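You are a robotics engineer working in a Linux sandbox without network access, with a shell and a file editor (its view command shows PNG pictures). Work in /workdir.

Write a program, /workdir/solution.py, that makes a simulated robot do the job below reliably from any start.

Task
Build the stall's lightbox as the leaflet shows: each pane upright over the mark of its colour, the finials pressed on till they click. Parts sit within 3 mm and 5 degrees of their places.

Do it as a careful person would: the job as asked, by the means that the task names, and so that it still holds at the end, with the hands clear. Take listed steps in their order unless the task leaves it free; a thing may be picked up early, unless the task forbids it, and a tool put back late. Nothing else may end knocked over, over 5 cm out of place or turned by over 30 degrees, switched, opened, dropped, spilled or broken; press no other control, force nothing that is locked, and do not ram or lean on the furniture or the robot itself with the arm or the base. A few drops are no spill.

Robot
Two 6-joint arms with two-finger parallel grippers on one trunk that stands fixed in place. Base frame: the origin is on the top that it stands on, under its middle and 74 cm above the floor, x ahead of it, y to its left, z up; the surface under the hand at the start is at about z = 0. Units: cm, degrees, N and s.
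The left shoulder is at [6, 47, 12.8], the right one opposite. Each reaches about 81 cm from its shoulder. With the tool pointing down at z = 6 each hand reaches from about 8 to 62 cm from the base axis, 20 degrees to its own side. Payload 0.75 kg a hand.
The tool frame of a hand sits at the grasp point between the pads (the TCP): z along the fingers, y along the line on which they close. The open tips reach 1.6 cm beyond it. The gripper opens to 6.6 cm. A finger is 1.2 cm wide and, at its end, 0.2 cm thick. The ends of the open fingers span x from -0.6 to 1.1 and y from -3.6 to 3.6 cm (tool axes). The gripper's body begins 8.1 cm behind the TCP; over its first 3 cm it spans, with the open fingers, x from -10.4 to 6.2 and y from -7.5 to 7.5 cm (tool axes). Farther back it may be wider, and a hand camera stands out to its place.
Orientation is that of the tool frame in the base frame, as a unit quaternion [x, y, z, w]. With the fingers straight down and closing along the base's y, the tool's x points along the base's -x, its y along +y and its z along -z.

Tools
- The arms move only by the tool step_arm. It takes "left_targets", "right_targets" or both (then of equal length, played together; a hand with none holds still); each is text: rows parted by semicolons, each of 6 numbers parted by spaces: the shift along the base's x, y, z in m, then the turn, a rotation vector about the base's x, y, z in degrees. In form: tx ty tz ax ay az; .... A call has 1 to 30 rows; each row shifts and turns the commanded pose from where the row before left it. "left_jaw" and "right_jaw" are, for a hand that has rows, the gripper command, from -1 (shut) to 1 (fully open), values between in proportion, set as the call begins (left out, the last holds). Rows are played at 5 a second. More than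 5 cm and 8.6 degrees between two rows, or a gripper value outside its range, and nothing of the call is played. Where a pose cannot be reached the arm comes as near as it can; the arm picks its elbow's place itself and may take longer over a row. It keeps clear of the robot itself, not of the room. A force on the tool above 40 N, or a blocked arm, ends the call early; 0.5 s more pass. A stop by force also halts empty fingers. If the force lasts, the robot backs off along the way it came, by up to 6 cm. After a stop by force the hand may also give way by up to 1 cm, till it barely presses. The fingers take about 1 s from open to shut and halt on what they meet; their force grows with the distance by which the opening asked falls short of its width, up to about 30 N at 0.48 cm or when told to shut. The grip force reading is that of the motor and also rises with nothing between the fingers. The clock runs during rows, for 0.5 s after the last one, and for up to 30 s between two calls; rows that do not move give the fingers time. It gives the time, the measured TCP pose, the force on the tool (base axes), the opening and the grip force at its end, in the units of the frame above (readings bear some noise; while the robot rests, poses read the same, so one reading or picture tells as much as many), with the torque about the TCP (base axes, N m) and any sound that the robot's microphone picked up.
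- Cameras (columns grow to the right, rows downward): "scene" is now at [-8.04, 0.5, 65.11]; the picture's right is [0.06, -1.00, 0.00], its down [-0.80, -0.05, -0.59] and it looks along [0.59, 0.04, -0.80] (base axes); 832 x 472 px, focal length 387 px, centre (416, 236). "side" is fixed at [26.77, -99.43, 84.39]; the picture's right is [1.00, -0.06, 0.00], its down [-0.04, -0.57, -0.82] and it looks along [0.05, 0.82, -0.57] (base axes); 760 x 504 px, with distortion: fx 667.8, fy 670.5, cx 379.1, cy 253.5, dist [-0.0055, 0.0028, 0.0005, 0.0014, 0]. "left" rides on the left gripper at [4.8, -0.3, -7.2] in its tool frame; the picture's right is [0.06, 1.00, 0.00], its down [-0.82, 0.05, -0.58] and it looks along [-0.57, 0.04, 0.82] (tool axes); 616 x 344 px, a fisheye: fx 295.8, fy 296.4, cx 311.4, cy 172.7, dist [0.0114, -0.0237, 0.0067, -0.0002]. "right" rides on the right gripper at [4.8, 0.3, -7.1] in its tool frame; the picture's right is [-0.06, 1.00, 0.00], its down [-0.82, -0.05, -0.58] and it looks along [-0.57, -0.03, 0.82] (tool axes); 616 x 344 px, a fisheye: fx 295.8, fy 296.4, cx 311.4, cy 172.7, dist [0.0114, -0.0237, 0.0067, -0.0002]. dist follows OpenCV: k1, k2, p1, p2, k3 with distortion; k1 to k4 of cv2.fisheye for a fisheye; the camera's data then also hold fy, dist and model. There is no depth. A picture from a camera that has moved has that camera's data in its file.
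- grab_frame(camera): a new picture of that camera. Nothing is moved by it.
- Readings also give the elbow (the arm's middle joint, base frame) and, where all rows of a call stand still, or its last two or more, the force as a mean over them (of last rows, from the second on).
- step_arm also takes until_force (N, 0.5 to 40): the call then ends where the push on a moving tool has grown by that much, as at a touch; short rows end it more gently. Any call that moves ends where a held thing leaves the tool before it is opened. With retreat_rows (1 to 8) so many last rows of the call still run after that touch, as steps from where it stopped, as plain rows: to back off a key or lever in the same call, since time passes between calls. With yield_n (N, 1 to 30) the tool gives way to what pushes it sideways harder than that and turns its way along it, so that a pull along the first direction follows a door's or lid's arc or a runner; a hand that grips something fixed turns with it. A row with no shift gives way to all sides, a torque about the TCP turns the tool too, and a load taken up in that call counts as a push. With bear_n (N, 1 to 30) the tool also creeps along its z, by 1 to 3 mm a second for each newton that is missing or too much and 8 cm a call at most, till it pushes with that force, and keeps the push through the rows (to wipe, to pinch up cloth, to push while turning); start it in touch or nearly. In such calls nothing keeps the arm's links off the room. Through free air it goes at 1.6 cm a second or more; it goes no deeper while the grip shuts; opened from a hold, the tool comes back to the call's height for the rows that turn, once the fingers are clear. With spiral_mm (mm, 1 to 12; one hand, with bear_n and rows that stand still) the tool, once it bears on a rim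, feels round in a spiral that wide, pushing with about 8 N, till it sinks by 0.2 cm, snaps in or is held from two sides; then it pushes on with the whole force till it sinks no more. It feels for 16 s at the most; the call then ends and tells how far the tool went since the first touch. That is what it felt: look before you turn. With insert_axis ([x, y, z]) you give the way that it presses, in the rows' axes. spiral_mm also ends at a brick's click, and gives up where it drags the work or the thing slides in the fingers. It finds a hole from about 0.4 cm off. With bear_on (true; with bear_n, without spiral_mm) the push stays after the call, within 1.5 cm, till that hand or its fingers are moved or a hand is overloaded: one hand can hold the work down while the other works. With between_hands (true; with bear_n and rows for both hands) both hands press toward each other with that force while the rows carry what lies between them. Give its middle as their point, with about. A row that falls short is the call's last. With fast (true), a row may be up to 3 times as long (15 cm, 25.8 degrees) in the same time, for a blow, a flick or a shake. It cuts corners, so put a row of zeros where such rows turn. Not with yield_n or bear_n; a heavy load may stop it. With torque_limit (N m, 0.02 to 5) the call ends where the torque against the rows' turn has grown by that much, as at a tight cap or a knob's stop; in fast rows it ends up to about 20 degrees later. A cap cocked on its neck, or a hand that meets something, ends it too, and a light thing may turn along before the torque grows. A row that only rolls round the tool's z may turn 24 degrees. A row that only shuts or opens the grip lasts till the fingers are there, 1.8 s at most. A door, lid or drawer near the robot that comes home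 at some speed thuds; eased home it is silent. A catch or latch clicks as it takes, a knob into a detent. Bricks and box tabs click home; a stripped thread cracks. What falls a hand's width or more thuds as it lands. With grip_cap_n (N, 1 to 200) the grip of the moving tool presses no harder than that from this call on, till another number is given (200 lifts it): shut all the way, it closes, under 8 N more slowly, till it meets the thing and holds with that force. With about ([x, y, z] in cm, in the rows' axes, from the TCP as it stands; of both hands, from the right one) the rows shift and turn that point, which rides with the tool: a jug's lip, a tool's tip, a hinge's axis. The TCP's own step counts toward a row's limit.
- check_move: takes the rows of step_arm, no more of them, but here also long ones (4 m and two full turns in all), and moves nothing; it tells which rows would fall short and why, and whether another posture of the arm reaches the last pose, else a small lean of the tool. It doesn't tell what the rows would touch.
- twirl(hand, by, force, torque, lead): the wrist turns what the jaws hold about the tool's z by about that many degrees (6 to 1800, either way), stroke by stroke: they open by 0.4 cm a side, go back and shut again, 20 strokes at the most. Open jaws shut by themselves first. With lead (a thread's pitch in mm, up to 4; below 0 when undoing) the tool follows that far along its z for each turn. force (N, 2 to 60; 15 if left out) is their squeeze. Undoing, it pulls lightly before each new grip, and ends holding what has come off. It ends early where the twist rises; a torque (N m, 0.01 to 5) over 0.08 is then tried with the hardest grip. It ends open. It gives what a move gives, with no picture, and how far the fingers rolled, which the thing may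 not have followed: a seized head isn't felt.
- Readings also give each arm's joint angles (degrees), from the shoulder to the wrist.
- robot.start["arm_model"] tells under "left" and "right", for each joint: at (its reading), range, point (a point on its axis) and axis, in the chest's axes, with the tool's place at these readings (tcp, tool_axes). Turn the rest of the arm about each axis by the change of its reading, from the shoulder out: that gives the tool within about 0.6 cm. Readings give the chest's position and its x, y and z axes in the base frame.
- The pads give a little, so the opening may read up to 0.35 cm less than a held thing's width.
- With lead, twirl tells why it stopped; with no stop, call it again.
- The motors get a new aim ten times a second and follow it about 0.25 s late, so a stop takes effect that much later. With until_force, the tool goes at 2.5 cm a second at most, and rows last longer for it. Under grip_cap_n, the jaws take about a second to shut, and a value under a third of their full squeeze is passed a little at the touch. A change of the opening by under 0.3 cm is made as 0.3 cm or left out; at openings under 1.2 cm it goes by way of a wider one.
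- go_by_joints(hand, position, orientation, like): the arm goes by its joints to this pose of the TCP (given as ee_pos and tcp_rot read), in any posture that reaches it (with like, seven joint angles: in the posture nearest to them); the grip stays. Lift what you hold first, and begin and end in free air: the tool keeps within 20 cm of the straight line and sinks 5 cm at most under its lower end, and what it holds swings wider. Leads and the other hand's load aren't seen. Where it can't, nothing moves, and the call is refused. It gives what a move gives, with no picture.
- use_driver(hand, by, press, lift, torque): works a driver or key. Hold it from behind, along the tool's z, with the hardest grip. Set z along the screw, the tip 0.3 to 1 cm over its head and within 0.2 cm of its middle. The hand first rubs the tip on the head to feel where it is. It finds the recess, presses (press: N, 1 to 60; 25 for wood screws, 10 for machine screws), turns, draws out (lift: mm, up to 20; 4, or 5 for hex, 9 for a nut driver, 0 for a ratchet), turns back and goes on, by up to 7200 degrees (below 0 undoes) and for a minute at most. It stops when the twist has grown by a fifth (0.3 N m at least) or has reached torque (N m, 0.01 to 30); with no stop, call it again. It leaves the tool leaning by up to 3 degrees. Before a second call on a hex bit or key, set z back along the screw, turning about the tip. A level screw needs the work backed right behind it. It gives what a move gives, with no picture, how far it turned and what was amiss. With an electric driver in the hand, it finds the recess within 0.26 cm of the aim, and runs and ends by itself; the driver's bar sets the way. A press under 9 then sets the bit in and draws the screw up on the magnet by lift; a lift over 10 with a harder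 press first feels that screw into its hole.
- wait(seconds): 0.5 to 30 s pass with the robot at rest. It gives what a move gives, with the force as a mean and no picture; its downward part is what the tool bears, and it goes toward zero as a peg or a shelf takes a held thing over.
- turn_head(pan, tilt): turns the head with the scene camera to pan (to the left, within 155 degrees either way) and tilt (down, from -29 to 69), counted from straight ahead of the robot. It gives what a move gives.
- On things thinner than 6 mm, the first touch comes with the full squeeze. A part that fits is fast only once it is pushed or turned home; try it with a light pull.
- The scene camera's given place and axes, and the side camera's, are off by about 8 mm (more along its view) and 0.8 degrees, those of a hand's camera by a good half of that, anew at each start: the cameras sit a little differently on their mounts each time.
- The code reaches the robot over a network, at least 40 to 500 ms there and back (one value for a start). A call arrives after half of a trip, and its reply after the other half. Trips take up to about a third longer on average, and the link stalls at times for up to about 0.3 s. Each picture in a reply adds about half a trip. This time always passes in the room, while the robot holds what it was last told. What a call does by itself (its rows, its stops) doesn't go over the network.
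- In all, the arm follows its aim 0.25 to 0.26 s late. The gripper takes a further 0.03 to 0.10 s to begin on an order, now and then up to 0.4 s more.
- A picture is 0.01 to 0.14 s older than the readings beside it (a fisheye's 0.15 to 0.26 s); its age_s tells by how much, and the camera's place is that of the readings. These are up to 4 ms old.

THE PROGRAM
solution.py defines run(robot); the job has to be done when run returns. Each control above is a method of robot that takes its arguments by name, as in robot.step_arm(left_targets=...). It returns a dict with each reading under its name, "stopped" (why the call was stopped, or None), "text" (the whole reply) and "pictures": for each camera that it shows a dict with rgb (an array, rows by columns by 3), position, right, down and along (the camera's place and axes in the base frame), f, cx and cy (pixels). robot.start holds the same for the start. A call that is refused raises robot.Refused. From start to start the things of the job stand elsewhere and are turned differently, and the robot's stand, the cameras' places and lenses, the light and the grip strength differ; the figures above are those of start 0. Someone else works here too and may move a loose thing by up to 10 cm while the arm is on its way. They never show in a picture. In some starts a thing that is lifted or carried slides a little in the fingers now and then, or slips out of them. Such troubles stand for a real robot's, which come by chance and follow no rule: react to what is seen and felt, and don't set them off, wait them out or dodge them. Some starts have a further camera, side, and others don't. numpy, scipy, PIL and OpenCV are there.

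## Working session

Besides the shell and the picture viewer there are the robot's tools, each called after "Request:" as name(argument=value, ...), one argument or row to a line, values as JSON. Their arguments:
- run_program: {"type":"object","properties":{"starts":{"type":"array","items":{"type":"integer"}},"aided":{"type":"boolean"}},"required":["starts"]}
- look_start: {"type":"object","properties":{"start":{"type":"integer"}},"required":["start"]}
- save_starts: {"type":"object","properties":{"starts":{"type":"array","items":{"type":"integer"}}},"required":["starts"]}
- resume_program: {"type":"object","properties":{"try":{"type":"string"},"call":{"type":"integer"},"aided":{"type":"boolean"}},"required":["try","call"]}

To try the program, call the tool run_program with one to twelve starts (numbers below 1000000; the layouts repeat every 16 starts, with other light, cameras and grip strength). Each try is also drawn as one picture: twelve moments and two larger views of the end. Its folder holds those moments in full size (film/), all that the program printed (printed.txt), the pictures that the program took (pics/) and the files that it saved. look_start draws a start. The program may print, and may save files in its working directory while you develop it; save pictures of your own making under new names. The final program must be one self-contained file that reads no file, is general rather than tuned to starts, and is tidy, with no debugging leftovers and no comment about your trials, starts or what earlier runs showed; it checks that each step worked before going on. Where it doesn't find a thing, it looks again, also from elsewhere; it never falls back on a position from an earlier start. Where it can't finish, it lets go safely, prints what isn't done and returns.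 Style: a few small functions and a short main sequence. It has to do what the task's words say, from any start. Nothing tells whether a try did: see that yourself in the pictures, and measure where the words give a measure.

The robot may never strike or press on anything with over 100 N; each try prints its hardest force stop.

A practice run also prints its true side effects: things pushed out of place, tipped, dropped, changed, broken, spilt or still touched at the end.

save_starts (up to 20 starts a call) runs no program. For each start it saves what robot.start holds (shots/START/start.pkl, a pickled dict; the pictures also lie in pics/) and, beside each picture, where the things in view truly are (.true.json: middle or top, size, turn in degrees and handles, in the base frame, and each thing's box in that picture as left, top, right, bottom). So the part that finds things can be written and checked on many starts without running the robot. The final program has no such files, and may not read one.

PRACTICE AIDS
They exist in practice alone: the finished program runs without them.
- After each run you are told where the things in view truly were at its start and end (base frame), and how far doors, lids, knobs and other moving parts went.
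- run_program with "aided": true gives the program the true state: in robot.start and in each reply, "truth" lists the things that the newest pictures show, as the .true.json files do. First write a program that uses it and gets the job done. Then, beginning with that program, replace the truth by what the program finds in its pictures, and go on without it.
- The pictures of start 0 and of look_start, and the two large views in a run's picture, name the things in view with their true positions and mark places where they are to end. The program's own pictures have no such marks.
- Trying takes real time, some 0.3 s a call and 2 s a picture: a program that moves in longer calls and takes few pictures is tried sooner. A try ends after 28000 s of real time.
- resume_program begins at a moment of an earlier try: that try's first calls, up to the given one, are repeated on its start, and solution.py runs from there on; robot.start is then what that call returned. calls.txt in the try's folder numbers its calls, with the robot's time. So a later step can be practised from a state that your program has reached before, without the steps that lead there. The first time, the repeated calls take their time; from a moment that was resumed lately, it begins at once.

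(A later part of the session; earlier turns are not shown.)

```bash
cd /workdir; cat src/h_handle.py src/i_main.py
```

```text
# ---------------------------------------------------------------- taking and placing a part

def slips(arm, part):
    """Likely moves of a held part: it can slide between the pads, and swing about the line on which they close."""
    tool = arm.tool()
    swing = np.r_[np.cross(np.radians(tool[:3, 1]), part.pose[:3, 3] - tool[:3, 3]), tool[:3, 1]]
    return np.vstack([np.c_[(tool[:3, :3] * [0.6, 0.25, 0.6]).T, np.zeros((3, 3))], 7 * swing])


def made_out(part):
    """Whether enough of a part's outline was found. Over the roof, the lower half of a finial mirrors its red."""
    return part.support > 12 and part.fit > (0.25 if part.kind == 'finial' and part.pose[2, 3] > EAVES else 0.4)


def glance(bench, arm, part, grasp):
    """A list with a picture of the part from aside, to go with the one taken along the fingers."""
    if arm.partner.held is part:
        view = bench.overview()
        adjust([view], [bench.building()], bench.loose())
        view.spread = FIXED
        return [view]
    closing, camera = (part.pose @ grasp)[:3, 1], (arm.tool() @ arm.mount())[:3, 3]
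    side = np.sign(closing @ (arm.foot()[:3, 3] + camera - 2 * part.middle))
    try:
        return [bench.look_at(cuboid(part.boxes()[0]), Z + 0.7 * side * closing, (17, 21, 25), [arm])]
    except Trouble:
        return []


def sight(bench, arm, part, aside=()):
    """Fits a part to a new picture of the hand that is to take it, and to those from aside; False if it is not made out."""
    view, others, before = bench.look(arm), bench.others(part), part.pose
    view.spread, views = FIXED, [*aside, view]
    if aside and part.kind == 'finial':
        part.pose = pin_down(views, part.kind, None, part.pose, others).pose
    search(views, part, others, slips(arm.partner, part) if arm.partner.held is part else np.diag([0.5, 0.5, 0.05, 0, 0, 3]))
    part.spread = np.r_[0.3, 0.3, 0.1, 1, 1, 3]
    adjust(views, [part], others, (8, 4, 2))
    found, _, _, sought = trace(view, part, others, 2)
    if made_out(part) and len(found) >= 0.2 * sought:
        return True
    part.pose = before
    return False


def gripping(arm):
    """Whether the opening is that of the held part; a finial may also be held by its ends."""
    width = WIDTH[arm.held.kind] + 0.9 * arm.grip[1, 2] ** 2
    return max(width - 0.7, width / 4) < arm.gap < width + 0.5


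def check_grip(bench, arm):
    if not gripping(arm):
        part, arm.held = arm.held, None
        if arm.partner.held is part:
            raise Trouble('the other hand missed the %s' % part)
        bench.lose(part, 'is not in the fingers')


def differ(A, B, distance, degrees):
    v = gap_between(A, B)
    return norm(v[:3]) > distance or norm(v[3:]) > degrees


def reach_in(arm, at, opening):
    """Moves the fingers round a part, in steps that are short enough to stop gently at what is in the way."""
    arm.at_work = True
    arm.creep(at @ shift(z=-3), opening=opening)
    for depth in (1.7, 0.6):
        arm.creep(at @ shift(z=-depth))
        if (inv(at) @ arm.tool())[2, 3] < -depth - 0.6:
            raise Trouble('something is in the way of the fingers')
    arm.settle(at, within=0.12)


def seize(bench, arm, part, grasp):
    """Closes the fingers on a part that is loose, or held out by the other hand."""
    expected, giver = part.pose @ grasp, arm.partner
    aside = glance(bench, arm, part, grasp)
    bench.travel(arm, arm.posture(expected @ BACK), opening=OPEN)
    if not sight(bench, arm, part, aside):
        if giver.held is part:
            raise Trouble('the %s cannot be made out in the fingers' % part)
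        bench.lose(part, 'is not where it was')
    if giver.held is part:
        giver.grip = inv(giver.tool()) @ part.pose
    at = part.pose @ grasp
    if differ(expected, at, 2, 20):
        raise Trouble('the %s is not quite where it seemed to be' % part)
    bench.snags.append(at)
    reach_in(arm, at, OPENING[part.kind])
    arm.jaws(0)
    # The fingers centre the part and square it to their pads.
    slip = unnudge(inv(arm.tool()) @ part.pose @ grasp) * [1, 0, 1, 0, 1, 0]
    arm.held, arm.grip, part.tries = part, nudge(slip) @ inv(grasp), 0
    check_grip(bench, arm)
    bench.snags.pop()


def lift(bench, arm):
    """Raises the held part till it is clear of what it stood on or in."""
    start = arm.tool()
    for height in np.arange(1, 15) * 1.2:
        balls = arm.held.balls(arm.held.pose)
        if (box_distance(balls[:, :3], bench.obstacles(arm.held)).min(1) - balls[:, 3]).min() > 0.6:
            return
        arm.creep(shift(z=height) @ start, learn=0.3)


def pick(bench, arm, part, grasp):
    at = part.pose @ grasp
    bench.make_way(arm, arm.posture(np.array([at @ BACK, at, LIFT @ at])))
    seize(bench, arm, part, grasp)
    part.origin = part.pose
    arm.creep(LIFT @ arm.tool())
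    lift(bench, arm)
    check_grip(bench, arm)


def carry(bench, arm, pose, *later):
    """Brings the held part to a pose, with the other arm clear of that and of the later ones."""
    postures = arm.posture(np.array([pose, *later]) @ inv(arm.grip))
    bench.make_way(arm, postures)
    bench.travel(arm, postures[0])
    check_grip(bench, arm)


def fetch(bench, plan):
    """Gets the part into the hand that is to place it."""
    first, grasp = (plan.arm.partner, plan.giver[0]) if plan.giver else (plan.arm, plan.grasp)
    if not first.held:
        pick(bench, first, plan.part, grasp)
    if plan.giver:
        carry(bench, first, plan.giver[1])
        seize(bench, plan.arm, plan.part, plan.grasp)
        let_go(first)
        check_grip(bench, plan.arm)


class Watch:
    """The free arm's camera, looking at a joint from two sides while the other arm works on it."""

    def __init__(self, bench, plan):
        self.bench, self.part, self.arm, self.free = bench, plan.part, plan.arm, plan.arm.partner
        self.anchor, self.slipped, self.seen = None, False, []
        arm, free, entry = self.arm, self.free, plan.place.entry
        half, top = BLOCKS[self.part.kind][0][1], max(T[2, 3] + size[2] for T, size in BLOCKS[self.part.kind]) - 0.5
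        foot = np.array([[x, y, 0.2] for x in (-half[0], half[0]) for y in (-half[1], half[1])])
        joint = apply(shift(z=entry) @ plan.goal, np.vstack([foot, foot + 1.5 * Z]))
        around = np.vstack([apply(shift(z=entry) @ plan.goal, foot * 0.7 + top * Z), joint[:4] * [1.3, 1.3, 0] + 4 * Z])
        target, at = joint.mean(0), shift(z=plan.early) @ plan.goal @ inv(arm.grip)
        sweep = np.vstack([bench.body(arm), bench.body(arm, arm.posture(np.array([at, at @ BACK])))])
        best = 35 if target[2] < 10 else 14
        q = bench.viewpoints(free, target, (15, 19, 24, 30), best + np.array([-12, 0, 12, 26]), 12)
        q = q[bench.room(free, q, bench.obstacles(), OPEN, balls=sweep) > 1]
        if not len(q):
            raise Trouble('the place of the %s cannot be seen' % self.part)
        rays, boxes = (free.tool(q) @ free.mount())[:, :3, 3] - target, bench.obstacles(self.part)
        cost = (norm(rays, axis=1) / 15 + 2 / slack(q) + np.abs(np.degrees(np.arcsin(unit(rays)[:, 2])) - best) / 35
                - 3 * bench.visible(free, q, joint, boxes) - bench.visible(free, q, around, boxes))
        level = unit(rays[:, :2])
        self.postures, self.pairs = q, cost + cost[:, None] + 3 * (level @ level.T) ** 4 + cdist(q, q, 'chebyshev') / 150
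        self.move_on(self.pairs.min(1) + np.abs(q - free.aim).max(1) / 300)

    def move_on(self, costs):
        """Takes the camera to the cheapest station that it can get to."""
        for k in np.argsort(costs)[:12]:
            way = self.bench.route(self.free, self.postures[k])
            if way is not None:
                self.station = k
                return self.free.follow(way, opening=OPEN)
            self.pairs[:, k] += 1
        raise Trouble('the place of the %s cannot be seen' % self.part)

    def views(self):
        bench, arm = self.bench, self.arm
        first, then = bench.look(self.free), arm.tool()
        self.move_on(self.pairs[self.station])
        views = [first, bench.look(self.free)]
        if arm.held:
            first.carried = {arm.held: arm.tool() @ inv(then)}
        views += [] if self.part.kind == 'pane' else [bench.look(arm)]
        for view in views:
            bench.align(view)
        return views

    def measure(self):
        """Fits the part and the cameras to new pictures; False if the part is not made out."""
        self.seen = self.views()
        bench, part, views = self.bench, self.part, self.seen
        ways = slips(self.arm, part) if self.arm.held else swings(part, [0.2, 0.2, 0.6, 2, 2, 1])
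        others, start = bench.others(part), part.pose
        score, near = search(views, part, others, ways / 4), part.pose
        # Close over its pin, which is of brass too, a finial would seem to have slipped.
        over_pin = part.kind == 'finial' and self.arm.held and part.pose[2, 3] < EAVES + PIN + 0.9
        part.pose = start
        self.slipped = not over_pin and search(views, part, others, ways) > score + 0.025
        if not self.slipped:
            part.pose = near
        rise, spin = 0.3 if self.slipped or self.anchor is None else 0.12, 0.5 if part.kind == 'post' else 2
        part.spread = np.r_[0.3, 0.3, rise, 2, 2, spin]
        adjust(views, [bench.building(), part], bench.loose(), (6, 4, 2))
        return made_out(part)

    def measure_load(self):
        """Measures the grip. Unless the part has slipped, this starts from the first result, so that errors do not add up."""
        arm = self.arm
        check_grip(self.bench, arm)
        arm.grip = arm.grip if self.anchor is None else self.anchor
        if not (self.measure() or self.measure()):
            raise Trouble('the %s cannot be made out in the fingers' % self.part)
        arm.grip = inv(arm.tool()) @ arm.held.pose
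        if self.slipped or self.anchor is None:
            self.anchor = arm.grip


def splay(bench, plan, views):
    """How far the two posts of a pane stand wider apart at their tops than they should."""
    posts = sorted((part for part in bench.parts if part.kind == 'post'), key=lambda post: norm(post.middle - plan.part.middle))[:2]
    leaning, rest = [copy.copy(post) for post in posts], bench.building(*posts)
    for post in leaning:
        post.spread = np.r_[0.05, 0.05, 0.02, 1, 1, 1]
        search(views, post, [rest, *leaning, *bench.loose()], np.diag([0, 0, 0, 2, 2, 0])[3:5], (0.4, 0.25, 0.15))
    adjust(views, [rest] + leaning, bench.loose(), (6, 4, 2))
    a, b = (apply(post.pose, (TENON + POST_BODY) * Z) @ plan.goal[:3, 1] for post in leaning)
    return abs(a - b) - 2 * PITCH


def enter(plan, watch):
    """Touches down lightly, a little elsewhere each time, till the part sinks into its joint."""
    arm, finial, misses = plan.arm, plan.part.kind == 'finial', 0
    mouth, hover = shift(z=plan.place.entry) @ plan.goal, HOVER[plan.part.kind]
    # The height at which the part is measured: for a finial, well clear of its pin, which is of brass too.
    gauge = 1.4 if finial else 0.5
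    for _ in range(16):
        watch.measure_load()
        off = gap_between(mouth, arm.held.pose)
        near = norm(off[:2]) < 0.5 and norm(off[3:5]) < (5 if finial else 3.5)
        if near and off[2] < -0.35:
            return
        if differ(plan.grasp, inv(arm.grip), 1, 15):
            raise Trouble('the %s has shifted in the fingers' % plan.part)
        if off[2] < (0.2 if near else hover - 0.8):
            arm.creep(shift(z=(0.4 if near else hover - 0.5) - off[2]) @ arm.tool(), learn=0)
        if not near or off[2] > gauge + 0.6:
            arm.settle(shift(z=max(hover - 0.6, gauge)) @ mouth @ inv(arm.grip), arm.grip, 0.15)
            arm.creep(shift(z=gauge) @ mouth @ inv(arm.grip))
            continue
        aside = 0.05 * np.sqrt(max(misses - 1, 0)) * np.array([np.cos(2.4 * misses), np.sin(2.4 * misses)])
        over = shift(*aside, 0.25) @ mouth @ inv(arm.grip)
        arm.settle(over, arm.grip)
        arm.creep(shift(z=-0.95) @ over, learn=0)
        if arm.tool()[2, 3] > over[2, 3] - 0.5:
            arm.creep(shift(z=gauge + 0.2) @ arm.tool(), learn=0)
        elif finial:
            return
        misses += 1
    raise Trouble('the %s does not go in' % plan.part)


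def slide(plan, start, end):
    """Moves a part that is in its joint from one height over its goal to another, in short steps; returns where it got to."""
    for height in np.linspace(start, end, int(abs(end - start) / 1.1) + 2)[1:]:
        plan.arm.creep(shift(z=height) @ plan.goal @ inv(plan.arm.grip), learn=0.5 * (height > 0))
        reached = plan.part.pose[2, 3] - plan.goal[2, 3]
        if reached > height + 1.2:
            break
    return reached


def insert(bench, plan, watch):
    """Gets the part into its joint and down it; a pane that spreads its posts has missed a groove."""
    kind, entry = plan.part.kind, plan.place.entry
    for _ in range(4):
        enter(plan, watch)
        height = slide(plan, entry - 0.7, 5) if kind == 'pane' else entry - 0.7
        if kind != 'pane' or splay(bench, plan, watch.views()) < 0.58:
            height = slide(plan, height, plan.early or (0.1 if kind == 'finial' else -0.3))
            if height < plan.early + (0.9 if kind == 'pane' else 0.55):
                return
        slide(plan, height, entry + HOVER[kind])
    raise Trouble('the %s does not go down' % plan.part)


def bear_down(arm):
    """Pushes down harder and harder, keeping the tool over its spot; True if something clicks."""
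    bias, spot, clicks = arm.bias, arm.tool(), arm.clicks
    with contextlib.suppress(Trouble):
        for _ in range(24):
            sunk = spot[2, 3] - arm.tool()[2, 3]
            if arm.clicks != clicks or arm.force[2] > 33 or sunk > 1.3:
                break
            arm.creep(shift(z=-sunk - 0.55) @ spot, learn=0.8)
    arm.bias = bias
    return arm.clicks > clicks


def press(bench, part):
    """Sets the nearly shut fingertips astride the point of a finial on its pin, and presses."""
    grasp, cost = ASTRIDE
    pose, at = part.pose, part.pose @ grasp
    costs = [cost + rate(bench, arm, part, [at, shift(z=-0.5) @ at, at @ BACK], (STRADDLE, STRADDLE, OPEN))
             + bench.random.uniform(0, 0.5, len(at)) for arm in bench.arms]
    k, g = np.unravel_index(np.argmin(costs), np.shape(costs))
    arm = bench.arms[k]
    bench.make_way(arm, arm.posture(np.array([at[g], at[g] @ BACK])))
    bench.travel(arm, arm.posture(at[g] @ BACK), opening=OPEN)
    sight(bench, arm, part)
    at, part.pose = shift(*apply(part.pose, 2.3 * Z) - apply(pose, 2.3 * Z)) @ at[g], pose
    arm.at_work = True
    arm.creep(shift(z=1.8) @ at, opening=STRADDLE)
    arm.settle(shift(z=0.6) @ at)
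    arm.creep(at, learn=0)
    bear_down(arm)
    let_go(arm)


def let_go(arm):
    """Eases off, opens the fingers a little and draws the hand back."""
    arm.held, arm.at_work, opening = None, False, min(OPEN, arm.gap + LET_GO)
    for _ in range(3):
        with contextlib.suppress(Trouble):
            arm.creep(arm.tool(), learn=0)
            arm.jaws(opening)
            break
    with contextlib.suppress(Trouble):
        arm.creep(arm.tool() @ BACK, learn=0)


def put_down(bench, arm, goal):
    part = arm.held
    carry(bench, arm, LIFT @ goal, goal)
    arm.creep(shift(z=0.7) @ goal @ inv(arm.grip))
    arm.creep(shift(z=-0.2) @ goal @ inv(arm.grip), learn=0)
    let_go(arm)
    part.pose = goal


def sits(plan):
    """Whether the part, as last seen, is in its place. A pane's grooves keep it there along its width."""
    off = unnudge(inv(plan.goal) @ plan.part.pose) * [1, plan.part.kind != 'pane', 1, 1, 1, 1]
    distance, degrees = (0.75, 12) if plan.part.kind == 'finial' else (0.5, 4.5)
    return norm(off[:2]) < distance and off[2] < (0.65 if plan.part.kind == 'roof' else 0.45) and norm(off[3:5]) < degrees


def arrival(bench, plan):
    """The pose over its joint to which the part is carried: with room for a slip, where the arm's reach allows."""
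    poses = np.array([shift(z=plan.place.entry + HOVER[plan.part.kind] + more) @ plan.goal for more in (1.5, 0.7, 0)])
    at = poses @ inv(plan.arm.grip)
    costs = rate(bench, plan.arm, plan.part, [at, at[[2, 2, 2]]], [plan.arm.gap])
    return poses[np.argmax(np.isfinite(costs) | [False, False, True])]


def fasten(plan, watch):
    """Presses a finial home as it is held. Without a click, it must at least be seen to be on its pin."""
    if not bear_down(plan.arm):
        plan.arm.creep(plan.arm.tool(), learn=0)
        watch.measure_load()
        if not sits(plan):
            raise Trouble('the finial is not on its pin')


def release(bench, plan, watch):
    """Lets a part go in its joint, and looks whether it sits there."""
    part = plan.part
    let_go(plan.arm)
    part.pose = plan.goal
    if not (watch.measure() or watch.measure()):
        bench.lose(part, 'is not in its place')
    if not sits(plan):
        raise Trouble('the %s does not sit right' % part)
    if part.kind == 'post' and grooved(watch.seen, part, bench.others(part))[:2].min() < 0:
        part.examined = False
        raise Trouble('the grooves of the post face the wrong way')


def put_in(bench, plan):
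    """Brings the held part into its place, and makes sure that it sits there."""
    part, clicks = plan.part, bench.clicks()
    part.tries += 1
    carry(bench, plan.arm, arrival(bench, plan), plan.goal)
    watch = Watch(bench, plan)
    insert(bench, plan, watch)
    if part.kind == 'finial':
        fasten(plan, watch)
    release(bench, plan, watch)
    part.pose, part.placed, part.clicked = plan.goal, True, bench.clicks() > clicks


# ---------------------------------------------------------------- the job

def get_bearings(bench):
    """Finds the plinth, calibrates both arms on it, and returns the colours of its marks."""
    for arm in bench.arms:
        arm.follow([bench.rest_posture(arm)])
    for pan, tilt in ((0, 55), (15, 50), (-15, 60), (0, 45)):
        bench.robot.turn_head(pan=pan, tilt=tilt)
        if find_plinth(bench):
            break
    else:
        raise Trouble('the plinth cannot be found')
    views = []
    for arm in bench.arms:
        views += calibrate_on_plinth(bench, arm)
        bench.park(arm)
    return read_marks(views)


def leaflet(marks):
    """The steps in their order; the places of one step may be filled in any order."""
    far_first = CORNERS[[1, 2, 0, 3]]
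    on_pin = shift(z=TENON + POST_BODY + ROOF_PLATE)
    panes = [Place('pane', colour, Q @ shift(PITCH, 0, PLINTH_TOP), POST_BODY) for Q, colour in zip(QUARTERS, marks)]
    return ([[Place('candle', None, shift(z=PLINTH_TOP), 0.8)]]
            + [[Place('post', None, corner, TENON)] for corner in far_first]
            + [panes, [Place('roof', None, shift(z=EAVES), PIN)]]
            + [[Place('finial', None, on_pin @ corner, PIN - ROOF_PLATE)] for corner in far_first])


def recover(bench, trouble):
    """Gets the hands clear of things after a setback; a part that is still held stays in its hand."""
    print('Setback: %s.' % trouble)
    for arm in bench.arms:
        with contextlib.suppress(Trouble):
            if arm.held:
                arm.jaws(0)
                check_grip(bench, arm)
        with contextlib.suppress(Trouble):
            if arm.held and not arm.partner.held:
                lift(bench, arm)
            elif arm.at_work:
                let_go(arm)


def fill(bench, places):
    """Brings parts into these places, and tries again after each setback."""
    for _ in range(11 + 3 * len(places)):
        try:
            take_stock(bench)
            plan = choose(bench, places)
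            fetch(bench, plan)
            if plan.place:
                put_in(bench, plan)
                places = [place for place in places if place is not plan.place]
            elif plan.goal is not None:
                put_down(bench, plan.arm, plan.goal)
            if not places:
                return
        except Trouble as trouble:
            recover(bench, trouble)
    raise Trouble('a %s could not be put in' % places[0].kind)


def press_home(bench):
    """Presses finials from above till as many clicks have held; those that were not heard to click come first."""
    finials = [part for part in bench.parts if part.kind == 'finial']
    for part in 3 * [part for part in finials if not part.clicked] + 2 * finials:
        if bench.clicks() >= len(finials):
            return
        try:
            press(bench, part)
        except Trouble as trouble:
            recover(bench, trouble)
    if bench.clicks() < len(finials):
        raise Trouble('a finial does not click')


def put_away(bench, arm):
    """Sets the held part back where it was taken from or, failing that, on a free spot."""
    part = arm.held
    spots = [part.origin, *free_spots(bench, part, lying(part.kind)), *free_spots(bench, part, np.eye(4))]
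    costs = rate_picks(bench, arm, part, spots, inv(arm.grip)[None])
    put_down(bench, arm, spots[np.isfinite(costs).argmax()])


def stand_back(bench):
    """Puts away what a hand still holds, and parks both arms."""
    for arm in bench.arms:
        with contextlib.suppress(Trouble):
            if arm.held:
                put_away(bench, arm)
    for arm in bench.arms:
        with contextlib.suppress(Trouble):
            bench.park(arm)


def run(robot):
    bench = Bench(robot)
    try:
        for places in leaflet(get_bearings(bench)):
            fill(bench, places)
        press_home(bench)
        print('The lightbox is built.')
    except Trouble as trouble:
        done = collections.Counter(part.kind for part in bench.parts if part.placed)
        todo = collections.Counter(kind for kind, _, count in KIT for _ in range(count)) - done
        print('Gave up: %s.' % trouble, *['Not in place: %d x %s.' % (count, kind) for kind, count in todo.items()])
    stand_back(bench)
```

```bash
cd /workdir; cat src/e_bench.py src/g_plan.py
```

```text
# ---------------------------------------------------------------- the workbench

MARGIN = 2.5


class Bench:
    """Both arms and all that is known of the things round them."""

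    def __init__(self, robot):
        self.robot = robot
        self.arms = [Arm(robot, name) for name in SIDES]
        self.arms[0].partner, self.arms[1].partner = self.arms[::-1]
        self.plinth, self.parts, self.lost, self.fixtures = Plinth(), [], [], [UNKNOWN]
        self.head, self.snags = np.eye(4), []
        self.random = np.random.default_rng(0)

    def body(self, arm, q=None):
        """The arm's spheres as rows of x, y, z and radius."""
        centres, radii = arm.balls(arm.q if q is None else q)
        return np.c_[centres.reshape(-1, 3), np.tile(radii, len(centres))]

    def building(self, *but):
        return Building([part for part in self.parts if part.placed and part not in but])

    def clicks(self):
        """How many snap joints have been heard to close and not to open again."""
        return sum(arm.clicks for arm in self.arms)

    def loose(self):
        return [part for part in self.parts if not part.placed]

    def others(self, but):
        return [self.plinth] + [part for part in self.parts if part is not but]

    def lose(self, part, what):
        """Forgets where a part is, so that it is looked for anew."""
        self.parts.remove(part)
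        self.lost.append(part)
        raise Trouble('the %s %s' % (part, what))

    def obstacles(self, *but):
        parts = [box for part in self.parts if part not in but for box in part.boxes()]
        return FLOOR + FURNITURE + [(self.arms[0].foot() @ MAST[0], MAST[1])] + self.fixtures + parts

    def room(self, arm, postures, boxes, gap=None, load=None, balls=None, margin=0.0):
        """For each posture, the distance from the arm and its load to the nearest box or sphere, or to its own pedestal.

        The margin swells all of the arm but its fingers.
        """
        if len(postures) > 60:
            return np.concatenate([self.room(arm, postures[k:k + 60], boxes, gap, load, balls, margin)
                                   for k in range(0, len(postures), 60)])
        centres, radii = arm.balls(postures, gap, load)
        radii = radii + margin * (radii >= 1.5)
        free = box_distance(centres, boxes).min(2)
        free[:, ARM_BALLS:] = np.minimum(free[:, ARM_BALLS:], box_distance(centres[:, ARM_BALLS:], [arm.pedestal()])[..., 0])
        if balls is not None:
            free = np.minimum(free, (cdist(centres.reshape(-1, 3), balls[:, :3]) - balls[:, 3] - 1.5).min(1).reshape(free.shape))
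        return (free - radii).min(1)

    def apart(self, arm, postures, other_postures, gap):
        """The least distance between the arm and its partner, each in any of its postures."""
        (a, radii), (b, _) = arm.balls(postures, gap), arm.partner.balls(other_postures, gap)
        return min((cdist(p, r) - radii - radii[:, None]).min() for p in a for r in b)

    def route(self, arm, goal):
        """Corners of a way from the arm's aim to a posture that keeps clear of everything, or None."""
        if slack(goal) < 0:
            return None
        boxes, balls = self.obstacles(arm.held), self.body(arm.partner)
        load = arm.held.balls(arm.grip) if arm.held else None
        ends = np.array([arm.aim, goal])
        at_ends, tips = self.room(arm, ends, boxes, load=load, balls=balls), arm.tool(ends)[:, :3, 3]

        def free(a, b):
            way = np.linspace(a, b, int((np.abs(b - a) * [1, 1, 1, 0.4, 0.4, 0.25]).sum() / 3) + 3)
            if slack(way).min() < min(slack(arm.aim), 0) - 0.5:
                return False
            for part in (way[len(way) // 2::5], way):
                near_end = at_ends - 0.3 + 0.2 * cdist(arm.tool(part)[:, :3, 3], tips)
                if (self.room(arm, part, boxes, load=load, balls=balls) < np.minimum(near_end.min(1), MARGIN)).any():
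                    return False
            return True

        def length(way):
            return (np.abs(np.diff(way, axis=0)) * [1, 1, 1, 0.6, 0.6, 0.6]).max(1).sum()

        if free(*ends):
            return [goal]
        trees = [[ends[:1]], [ends[1:]]]
        for attempt in range(500):
            own, far = trees[attempt % 2], trees[1 - attempt % 2]
            way = own[self.random.integers(len(own)) // 2]
            toward = way[-1] + self.random.uniform(0, 0.7) * (far[0][0] - way[-1]) * self.random.uniform(0, 1, 6)
            via = toward + self.random.normal([0, -5, 0, 0, 0, 0], [7, 9, 12, 10, 12, 10]) * self.random.uniform(0.4, 2)
            via = np.clip(via, JOINT_RANGE[:, 0] + [3, 3, 12, 3, 3, 3], JOINT_RANGE[:, 1] - 3)
            if free(way[-1], via):
                own.append(np.vstack([way, via]))
                for back in sorted(far, key=lambda w: length(np.vstack([w, via])))[:3]:
                    if free(via, back[-1]):
                        whole = list(np.vstack([own[-1], back[::-1]])[::1 - 2 * (attempt % 2)])
                        for k in range(len(whole) - 2, 0, -1):
                            if free(whole[k - 1], whole[k + 1]):
                                del whole[k]
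                        return whole[1:]
        return None

    def make_way(self, arm, postures):
        """Parks the other arm if it stands near any of these postures."""
        load = arm.held.balls(arm.grip) if arm.held else None
        if self.room(arm, postures, [block(1, 1, -99, -98)], OPEN, load, self.body(arm.partner)).min() < 2:
            self.park(arm.partner)

    def travel(self, arm, goal, **options):
        way = self.route(arm, goal)
        if way is None and not arm.partner.held and not self.parked(arm.partner):
            self.park(arm.partner)
            way = self.route(arm, goal)
        if way is None:
            raise Trouble('no free way for the %s arm' % arm.name)
        arm.follow(way, **options)

    def rest_posture(self, arm):
        return joints(arm.side, shift(30, 47 * arm.side, 28) @ DOWN)

    def parked(self, arm):
        return np.abs(arm.aim - self.rest_posture(arm)).max() < 2

    def park(self, arm):
        if not self.parked(arm):
            way = self.route(arm, self.rest_posture(arm))
            if way is None:
                raise Trouble('the %s arm cannot get clear' % arm.name)
            arm.follow(way, opening=None if arm.held else OPEN)

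    def look(self, arm):
        """A picture of the arm's camera."""
        picture = self.robot.grab_frame(camera=arm.name)['pictures'][arm.name]
        view = View(picture, arm.tool() @ arm.mount(), np.r_[[0.25] * 3, [0.6] * 3], arm)
        view.balls = self.body(arm.partner)
        view.cover_fingers(arm.mount(), arm.gap)
        if arm.gap > OPEN - 0.2:
            arm.open_view = copy.copy(view)
        return view

    def align(self, view):
        """Shifts a view till what has been built stands out best in it."""
        building, loose = self.building(), self.loose()
        if sum(len(points) for points, _, _ in outline(view, building, loose)) > 60:
            search([view], building, loose, np.eye(3, 6) * 0.35, (0.4, 0.25))
            view.pose = inv(building.pose) @ view.pose

    def visible(self, arm, postures, points, boxes):
        """Which share of the points the camera of an open hand would see from each posture."""
        view, shares = copy.copy(arm.open_view), []
        view.balls = self.body(arm.partner)
        for view.pose in arm.tool(postures) @ arm.mount():
            shares.append(view.shows(points, boxes).mean())
        return np.array(shares)

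    def overview(self):
        """A picture of the scene camera, its pose fitted to the plinth once that is known."""
        picture = self.robot.grab_frame(camera='scene')['pictures']['scene']
        view = View(picture, self.head @ camera_pose(picture), np.r_[0.8, 0.8, 0.8, 0.8, 0.8, 0.8])
        view.balls = np.vstack([self.body(arm) for arm in self.arms])
        return view

    def viewpoints(self, arm, target, distances, elevations, aside=10):
        """Postures in which the arm's camera looks at a point and the arm is clear of things."""
        stands = np.array([turn(0, -90 - e) @ shift(z=-d) @ turn(2, roll) @ turn(0, -aside)
                           for e in elevations for d in distances for roll in range(0, 360, 45)])
        cameras = shift(*target) @ turn(2, np.arange(0, 360, 12.0))[:, None] @ stands
        q = arm.posture(cameras.reshape(-1, 4, 4) @ inv(arm.mount()))
        q = q[slack(q) > 4]
        return q[self.room(arm, q, self.obstacles(), OPEN) > 2] if len(q) else q

    def look_at(self, points, direction, distances, arms):
        """A picture of these points from about this direction, by the one of these arms that sees them best."""
        target, boxes = points.mean(0), [box for part in self.parts for box in part.boxes()]
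        elevations, options = np.minimum(90 - angle(direction, Z) + np.array([-12, 0, 12]), 85), []
        for arm in (arm for arm in arms if not arm.held):
            q = self.viewpoints(arm, target, distances, elevations, 14)
            rays = (arm.tool(q) @ arm.mount())[:, :3, 3] - target
            cost = (norm(rays, axis=1) / 15 + angle(rays, direction) / 25 + 2 / slack(q) + np.abs(q - arm.aim).max(1) / 200
                    - 4 * self.visible(arm, q, points, boxes) + self.random.uniform(0, 0.3, len(q)))
            options += [(c, arm, posture) for c, posture in zip(cost, q)]
        for _, arm, posture in sorted(options, key=lambda option: option[0])[:6]:
            with contextlib.suppress(Trouble):
                self.make_way(arm, posture[None])
                self.travel(arm, posture, opening=OPEN)
                return self.look(arm)
        raise Trouble('no camera gets a view of the spot')

    def inspect(self, points, direction, distances):
        """A list with a picture of these points, its pose fitted to what has been built; empty if none is to be had."""
        try:
            view = self.look_at(points, direction, distances, self.arms)
        except Trouble:
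            return []
        self.align(view)
        adjust([view], [self.building()], self.loose())
        return [view]


# ---------------------------------------------------------------- choosing a hand and a grasp

def grasps(points, azimuths, tilts, depth, cost, skews=(0,)):
    """Tool poses in a part's frame that pinch it at these points, and what it costs to place it so.

    A skewed grasp serves only to move a part that lies in a tight spot.
    """
    rows = list(itertools.product(points, skews, azimuths, tilts))
    return (np.array([shift(*p) @ turn(0, s) @ turn(2, a) @ turn(1, t) @ DOWN @ shift(-PAD, 0, -depth) for p, s, a, t in rows]),
            np.array([np.inf if s else cost(p, abs(t)) for p, s, _, t in rows]))


def up_to(limit):
    return range(-limit, limit + 1, 10)


ROUND = range(0, 360, 20)
GRASPS = {
    'candle': grasps([(0, 0, 3)], ROUND, up_to(70), 0.3, lambda p, t: t / 40),
    'post': grasps([(0, 0, z) for z in (5, 7, 9, 11, 13)], range(0, 360, 90), up_to(90), 0.3, lambda p, t: p[2] / 8 + t / 80),
    'pane': grasps([(0, y, z) for y in (-3.2, -1.6, 0, 1.6, 3.2) for z in (8.5, 10, 11.3)], (90, 270), up_to(80), 0.2,
                   lambda p, t: abs(p[1]) / 5 + t / 60 + ((p[2] - 8.5) / 2.5) ** 2),
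    'roof': grasps([(0, 0, 4.3)], ROUND, up_to(40), 0.6, lambda p, t: t / 20),
    'finial': grasps([(0, 0, 1.2)], (0, 180), up_to(140), 1.1, lambda p, t: abs(t - 50) / 40 + max(t - 70, 0) ** 2 / 250,
                     (0, -25, 25, 90)),
}
ASTRIDE, STRADDLE = grasps([(0, 0, 2.3)], ROUND, up_to(30), 1.65, lambda p, t: t / 15), 0.8
# For each kind: the opening to reach for it, the turns that leave it the same,
# and how far over its joint it arrives.
OPENING = {'candle': 6.2, 'post': 3.4, 'pane': 2.2, 'roof': 4.6, 'finial': 3.2}
SYMMETRY = {'candle': ROUND, 'post': (0,), 'pane': (0, 180), 'roof': range(0, 360, 90), 'finial': ROUND}
HOVER = {'candle': 1.5, 'post': 1.5, 'pane': PIN + 1, 'roof': 1.5, 'finial': 1.5}
BACK, LIFT, LET_GO = shift(z=-6), shift(z=3.5), 1.4
DETOUR = 1.5

# A place for a part: `entry` is how far over it the part first meets what takes it.
Place = collections.namedtuple('Place', 'kind colour pose entry')
# `early` is how far over the goal a pane is let go, to slide down its grooves. Without a place, the
# part is only set down at the goal, or held. With `giver`, a grasp and a pose, the other hand brings it first.
Plan = collections.namedtuple('Plan', 'cost arm part grasp place goal early giver', defaults=(0, None))
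NO_PLAN = Plan(np.inf, *[None] * 5)


def rate(bench, arm, part, stations, gaps):
    """The cost of each row of tool poses that one arm is to pass through; infinite where it cannot."""
    q = arm.posture(np.stack(stations, 1))
    spare = slack(q).min(1)
    cost = np.where((spare > 2.5) & (np.abs(np.diff(q, axis=1)).max((1, 2)) < 45), 4 / spare, np.inf)
    boxes, tightest = bench.obstacles(part), np.full(len(q), 9.0)
    for k, gap in enumerate(gaps):
        good = np.flatnonzero(np.isfinite(cost))
        if len(good):
            floor, room = (bench.room(arm, q[good, k], some, gap, margin=0.6) for some in (FLOOR, boxes[len(FLOOR):]))
            cost[good[(room <= 0) | (floor < -0.1)]] = np.inf
            tightest[good] = np.minimum(tightest[good], np.abs(room))
    return cost + 1 / (tightest + 0.4)


def rate_picks(bench, arm, part, poses, grasp):
    """The cost of each grasp with which the arm may take the part at each of these poses: (poses, grasps).

    A grasp costs more for being like one that has failed.
    """
    clear = (box_distance(apply(grasp, HAND_BALLS[:, :3]), BLOCKS[part.kind]).min(2) - HAND_BALLS[:, 3]).min(1) > 0.5
    at = (np.array(poses)[:, None] @ grasp).reshape(-1, 4, 4)
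    cost = rate(bench, arm, part, [at, at @ BACK, LIFT @ at], (OPENING[part.kind], OPEN, WIDTH[part.kind]))
    for snag in bench.snags:
        alike = (at[:, :3, 1] @ snag[:3, 1]) ** 8 * np.maximum(at[:, :3, 2] @ snag[:3, 2], 0) ** 4
        cost += DETOUR * alike * (norm(at[:, :3, 3] - snag[:3, 3], axis=1) < 3)
    return np.where(clear, cost.reshape(len(poses), -1), np.inf)


def holds(bench, arm, part):
    """The grasps with which the arm has the part or may take it, and what each costs."""
    if arm.held:
        return inv(arm.grip)[None], np.zeros(1)
    grasp, cost = GRASPS[part.kind]
    return grasp, rate_picks(bench, arm, part, [part.pose], grasp)[0] + np.isinf(cost) + (np.inf if arm.partner.held else 0)


def placings(bench, arm, part, places, grasp, cost):
    """For each grasp, the best plan to bring the part, held so, into one of the places."""
    width, options, costs = WIDTH[part.kind], [], []
    for place in places:
        for spin, early in itertools.product(SYMMETRY[part.kind], (0, 1, 2, 3) if part.kind == 'pane' else (0,)):
            at = place.pose @ turn(2, spin) @ grasp
            heights = (place.entry + HOVER[part.kind], early, (place.entry + early) / 2)
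            costs.append(cost + early / 2 + rate(bench, arm, part, [shift(z=z) @ at for z in heights] + [shift(z=early) @ at @ BACK],
                                                 (width, width + LET_GO, width, width + LET_GO)))
            options.append((place, place.pose @ turn(2, spin), early))
    return [Plan(c.min(), arm, part, G, *options[c.argmin()]) for G, c in zip(grasp, np.transpose(costs))]


def cheapest(plans, count):
    return sorted(plans, key=lambda plan: plan.cost)[:count]


def pair_costs(part, grasp, endings):
    """The cost of each plan if its hand is to take the part from one that has each grasp: (grasps, plans)."""
    balls = hand_balls(OPENING[part.kind])
    takers = apply(np.array([plan.grasp for plan in endings]), balls[:, :3])[:, None]
    apart = np.array([(norm(giver[:, None] - takers, axis=3) - balls[:, 3] - balls[:, 3:]).min((1, 2))
                      for giver in apply(grasp, balls[:, :3])])
    return np.where(apart > 1, 1 / np.maximum(apart, 1), np.inf) + [plan.cost + DETOUR for plan in endings]


def handover(bench, part, grasp, pick_costs, endings):
    """The best plan in which one hand takes the part and passes it to the hand of these plans."""
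    taker, middle, best = endings[0].arm, BLOCKS[part.kind][0][0], NO_PLAN
    meetings = np.array([shift(x, y, z) @ turn(2, yaw) @ turn(0, lean) @ inv(middle) for x in (-16, -8) for y in (-12, 0, 12)
                         for z in (20, 28) for yaw in range(0, 360, 30) for lean in (-40, 0, 40)])
    meetings = meetings[box_distance(apply(meetings, part.balls(np.eye(4))[:, :3]), bench.obstacles(part)).min((1, 2)) > 4]
    picks = np.argsort(pick_costs)[:150]
    grasp, endings = grasp[picks], cheapest(endings, 4500 // len(picks))
    costs = pick_costs[picks, None] + pair_costs(part, grasp, endings)
    for k, e in zip(*np.unravel_index(np.argsort(costs, axis=None)[:min(25, np.isfinite(costs).sum())], costs.shape)):
        hands = ((taker.partner, meetings @ grasp[k]), (taker, meetings @ endings[e].grasp))
        total = costs[k, e] + sum(rate(bench, arm, part, [at, at @ BACK], (OPEN, OPEN)) - 0.3 for arm, at in hands)
        for m in np.argsort(total)[:5]:
            q = [arm.posture(np.array([at[m], at[m] @ BACK])) for arm, at in hands]
            if total[m] < best.cost and bench.apart(taker.partner, *q, OPENING[part.kind]) > 0.8:
                best = endings[e]._replace(cost=total[m], part=part, giver=(grasp[k], meetings[m]))
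    return best


def lendings(part, endings):
    """Plans in which the other hand only holds the part, so that it can be taken back for one of these plans."""
    grasp = GRASPS[part.kind][0]
    costs = pair_costs(part, grasp, cheapest(endings, 30)).min(1)
    return [Plan(cost, endings[0].arm.partner, part, G, None, None) for G, cost in zip(grasp, costs)]


def free_spots(bench, part, attitude):
    """Poses on the board in which the part, in this attitude, is well clear of everything."""
    spots = np.array([shift(x, y, BOARD_TOP) @ turn(2, yaw) @ attitude
                      for x in (-13, -6, 1) for y in range(-24, 25, 6) for yaw in range(0, 360, 30)])
    balls = part.balls(np.eye(4))
    room = box_distance(apply(spots, balls[:, :3]), bench.obstacles(part)[len(FLOOR):]).min(2) - balls[:, 3]
    return spots[room.min(1) > 2.5]


def set_down(bench, part, starts, endings):
    """The best plan to set the part down on a free spot from which it can be placed."""
    attitude = np.eye(4) if part.origin[2, 2] > 0.7 and part.kind not in HOLDERS else lying(part.kind)
    spots, best = free_spots(bench, part, attitude), NO_PLAN

    def costs_there(arm, grasp, cost):
        """The cheapest of these grasps that come from above at the spots, and what they cost at each."""
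        cost = np.where((attitude @ grasp)[:, 2, 2] < -0.4, cost, np.inf)
        few = np.argsort(cost)[:max(1, min(12, np.isfinite(cost).sum()))]
        return grasp[few], cost[few] + rate_picks(bench, arm, part, spots, grasp[few])

    if len(spots):
        onward = np.min([costs_there(arm, GRASPS[part.kind][0], [plan.cost for plan in endings[arm]])[1].min(1)
                         for arm in bench.arms], axis=0)
        for arm in bench.arms:
            grasp, cost = costs_there(arm, *starts[arm])
            total = cost + onward[:, None] + DETOUR
            s, g = np.unravel_index(total.argmin(), total.shape)
            if total[s, g] < best.cost:
                best = Plan(total[s, g], arm, part, grasp[g], None, spots[s])
    return best


def next_parts(bench, places):
    """The parts that may go next: one that is in a hand or stands in the way at a place, or else any that fits."""
    fitting = [part for part in bench.loose() if any((place.kind, place.colour) == (part.kind, part.colour) for place in places)]
    astray = [part for part in fitting if norm(part.middle[:2]) < 10 and part.middle[2] > PLINTH_TOP]
    return [arm.held for arm in bench.arms if arm.held] or astray or fitting


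def choose(bench, places):
    """The best plan that takes a part to one of these places, or nearer to it."""
    options, cases, known = [NO_PLAN], [], {}
    for part in next_parts(bench, places):
        own = [place for place in places if place.colour == part.colour]
        if part.colour not in known:
            known[part.colour] = {arm: placings(bench, arm, part, own, *GRASPS[part.kind]) for arm in bench.arms}
        starts, endings = {arm: holds(bench, arm, part) for arm in bench.arms}, known[part.colour]
        cases.append((part, starts, endings))
        for arm, (grasp, cost) in starts.items():
            plans = placings(bench, arm, part, own, grasp, cost) if arm.held else endings[arm]
            # A grip with which the part has failed to go in is less and less worth keeping.
            doubt = DETOUR * max(part.tries - 1, 0) ** 2 * bool(arm.held)
            options += [plan._replace(cost=plan.cost + extra + doubt, part=part) for plan, extra in zip(plans, cost)]
    for part, starts, endings in cases:
        if min(plan.cost for plan in options) > min(plan.cost for arm in bench.arms for plan in endings[arm]) + DETOUR + 1:
            if part.kind in HOLDERS:
                options += [handover(bench, part, *starts[arm.partner], endings[arm]) for arm in bench.arms]
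                options += [handover(bench, part, *starts[arm], lendings(part, endings[arm])) for arm in bench.arms if arm.held]
            if part.kind not in HOLDERS or part.kind == 'post' and np.isinf([plan.cost for plan in options]).all():
                options.append(set_down(bench, part, starts, endings))
    best = min(options, key=lambda plan: plan.cost)
    if not np.isfinite(best.cost):
        if not any(arm.held for arm in bench.arms):
            bench.lose(cases[0][0], 'cannot be taken')
        raise Trouble('no hand can bring the %s to its place' % cases[0][0])
    return best
```

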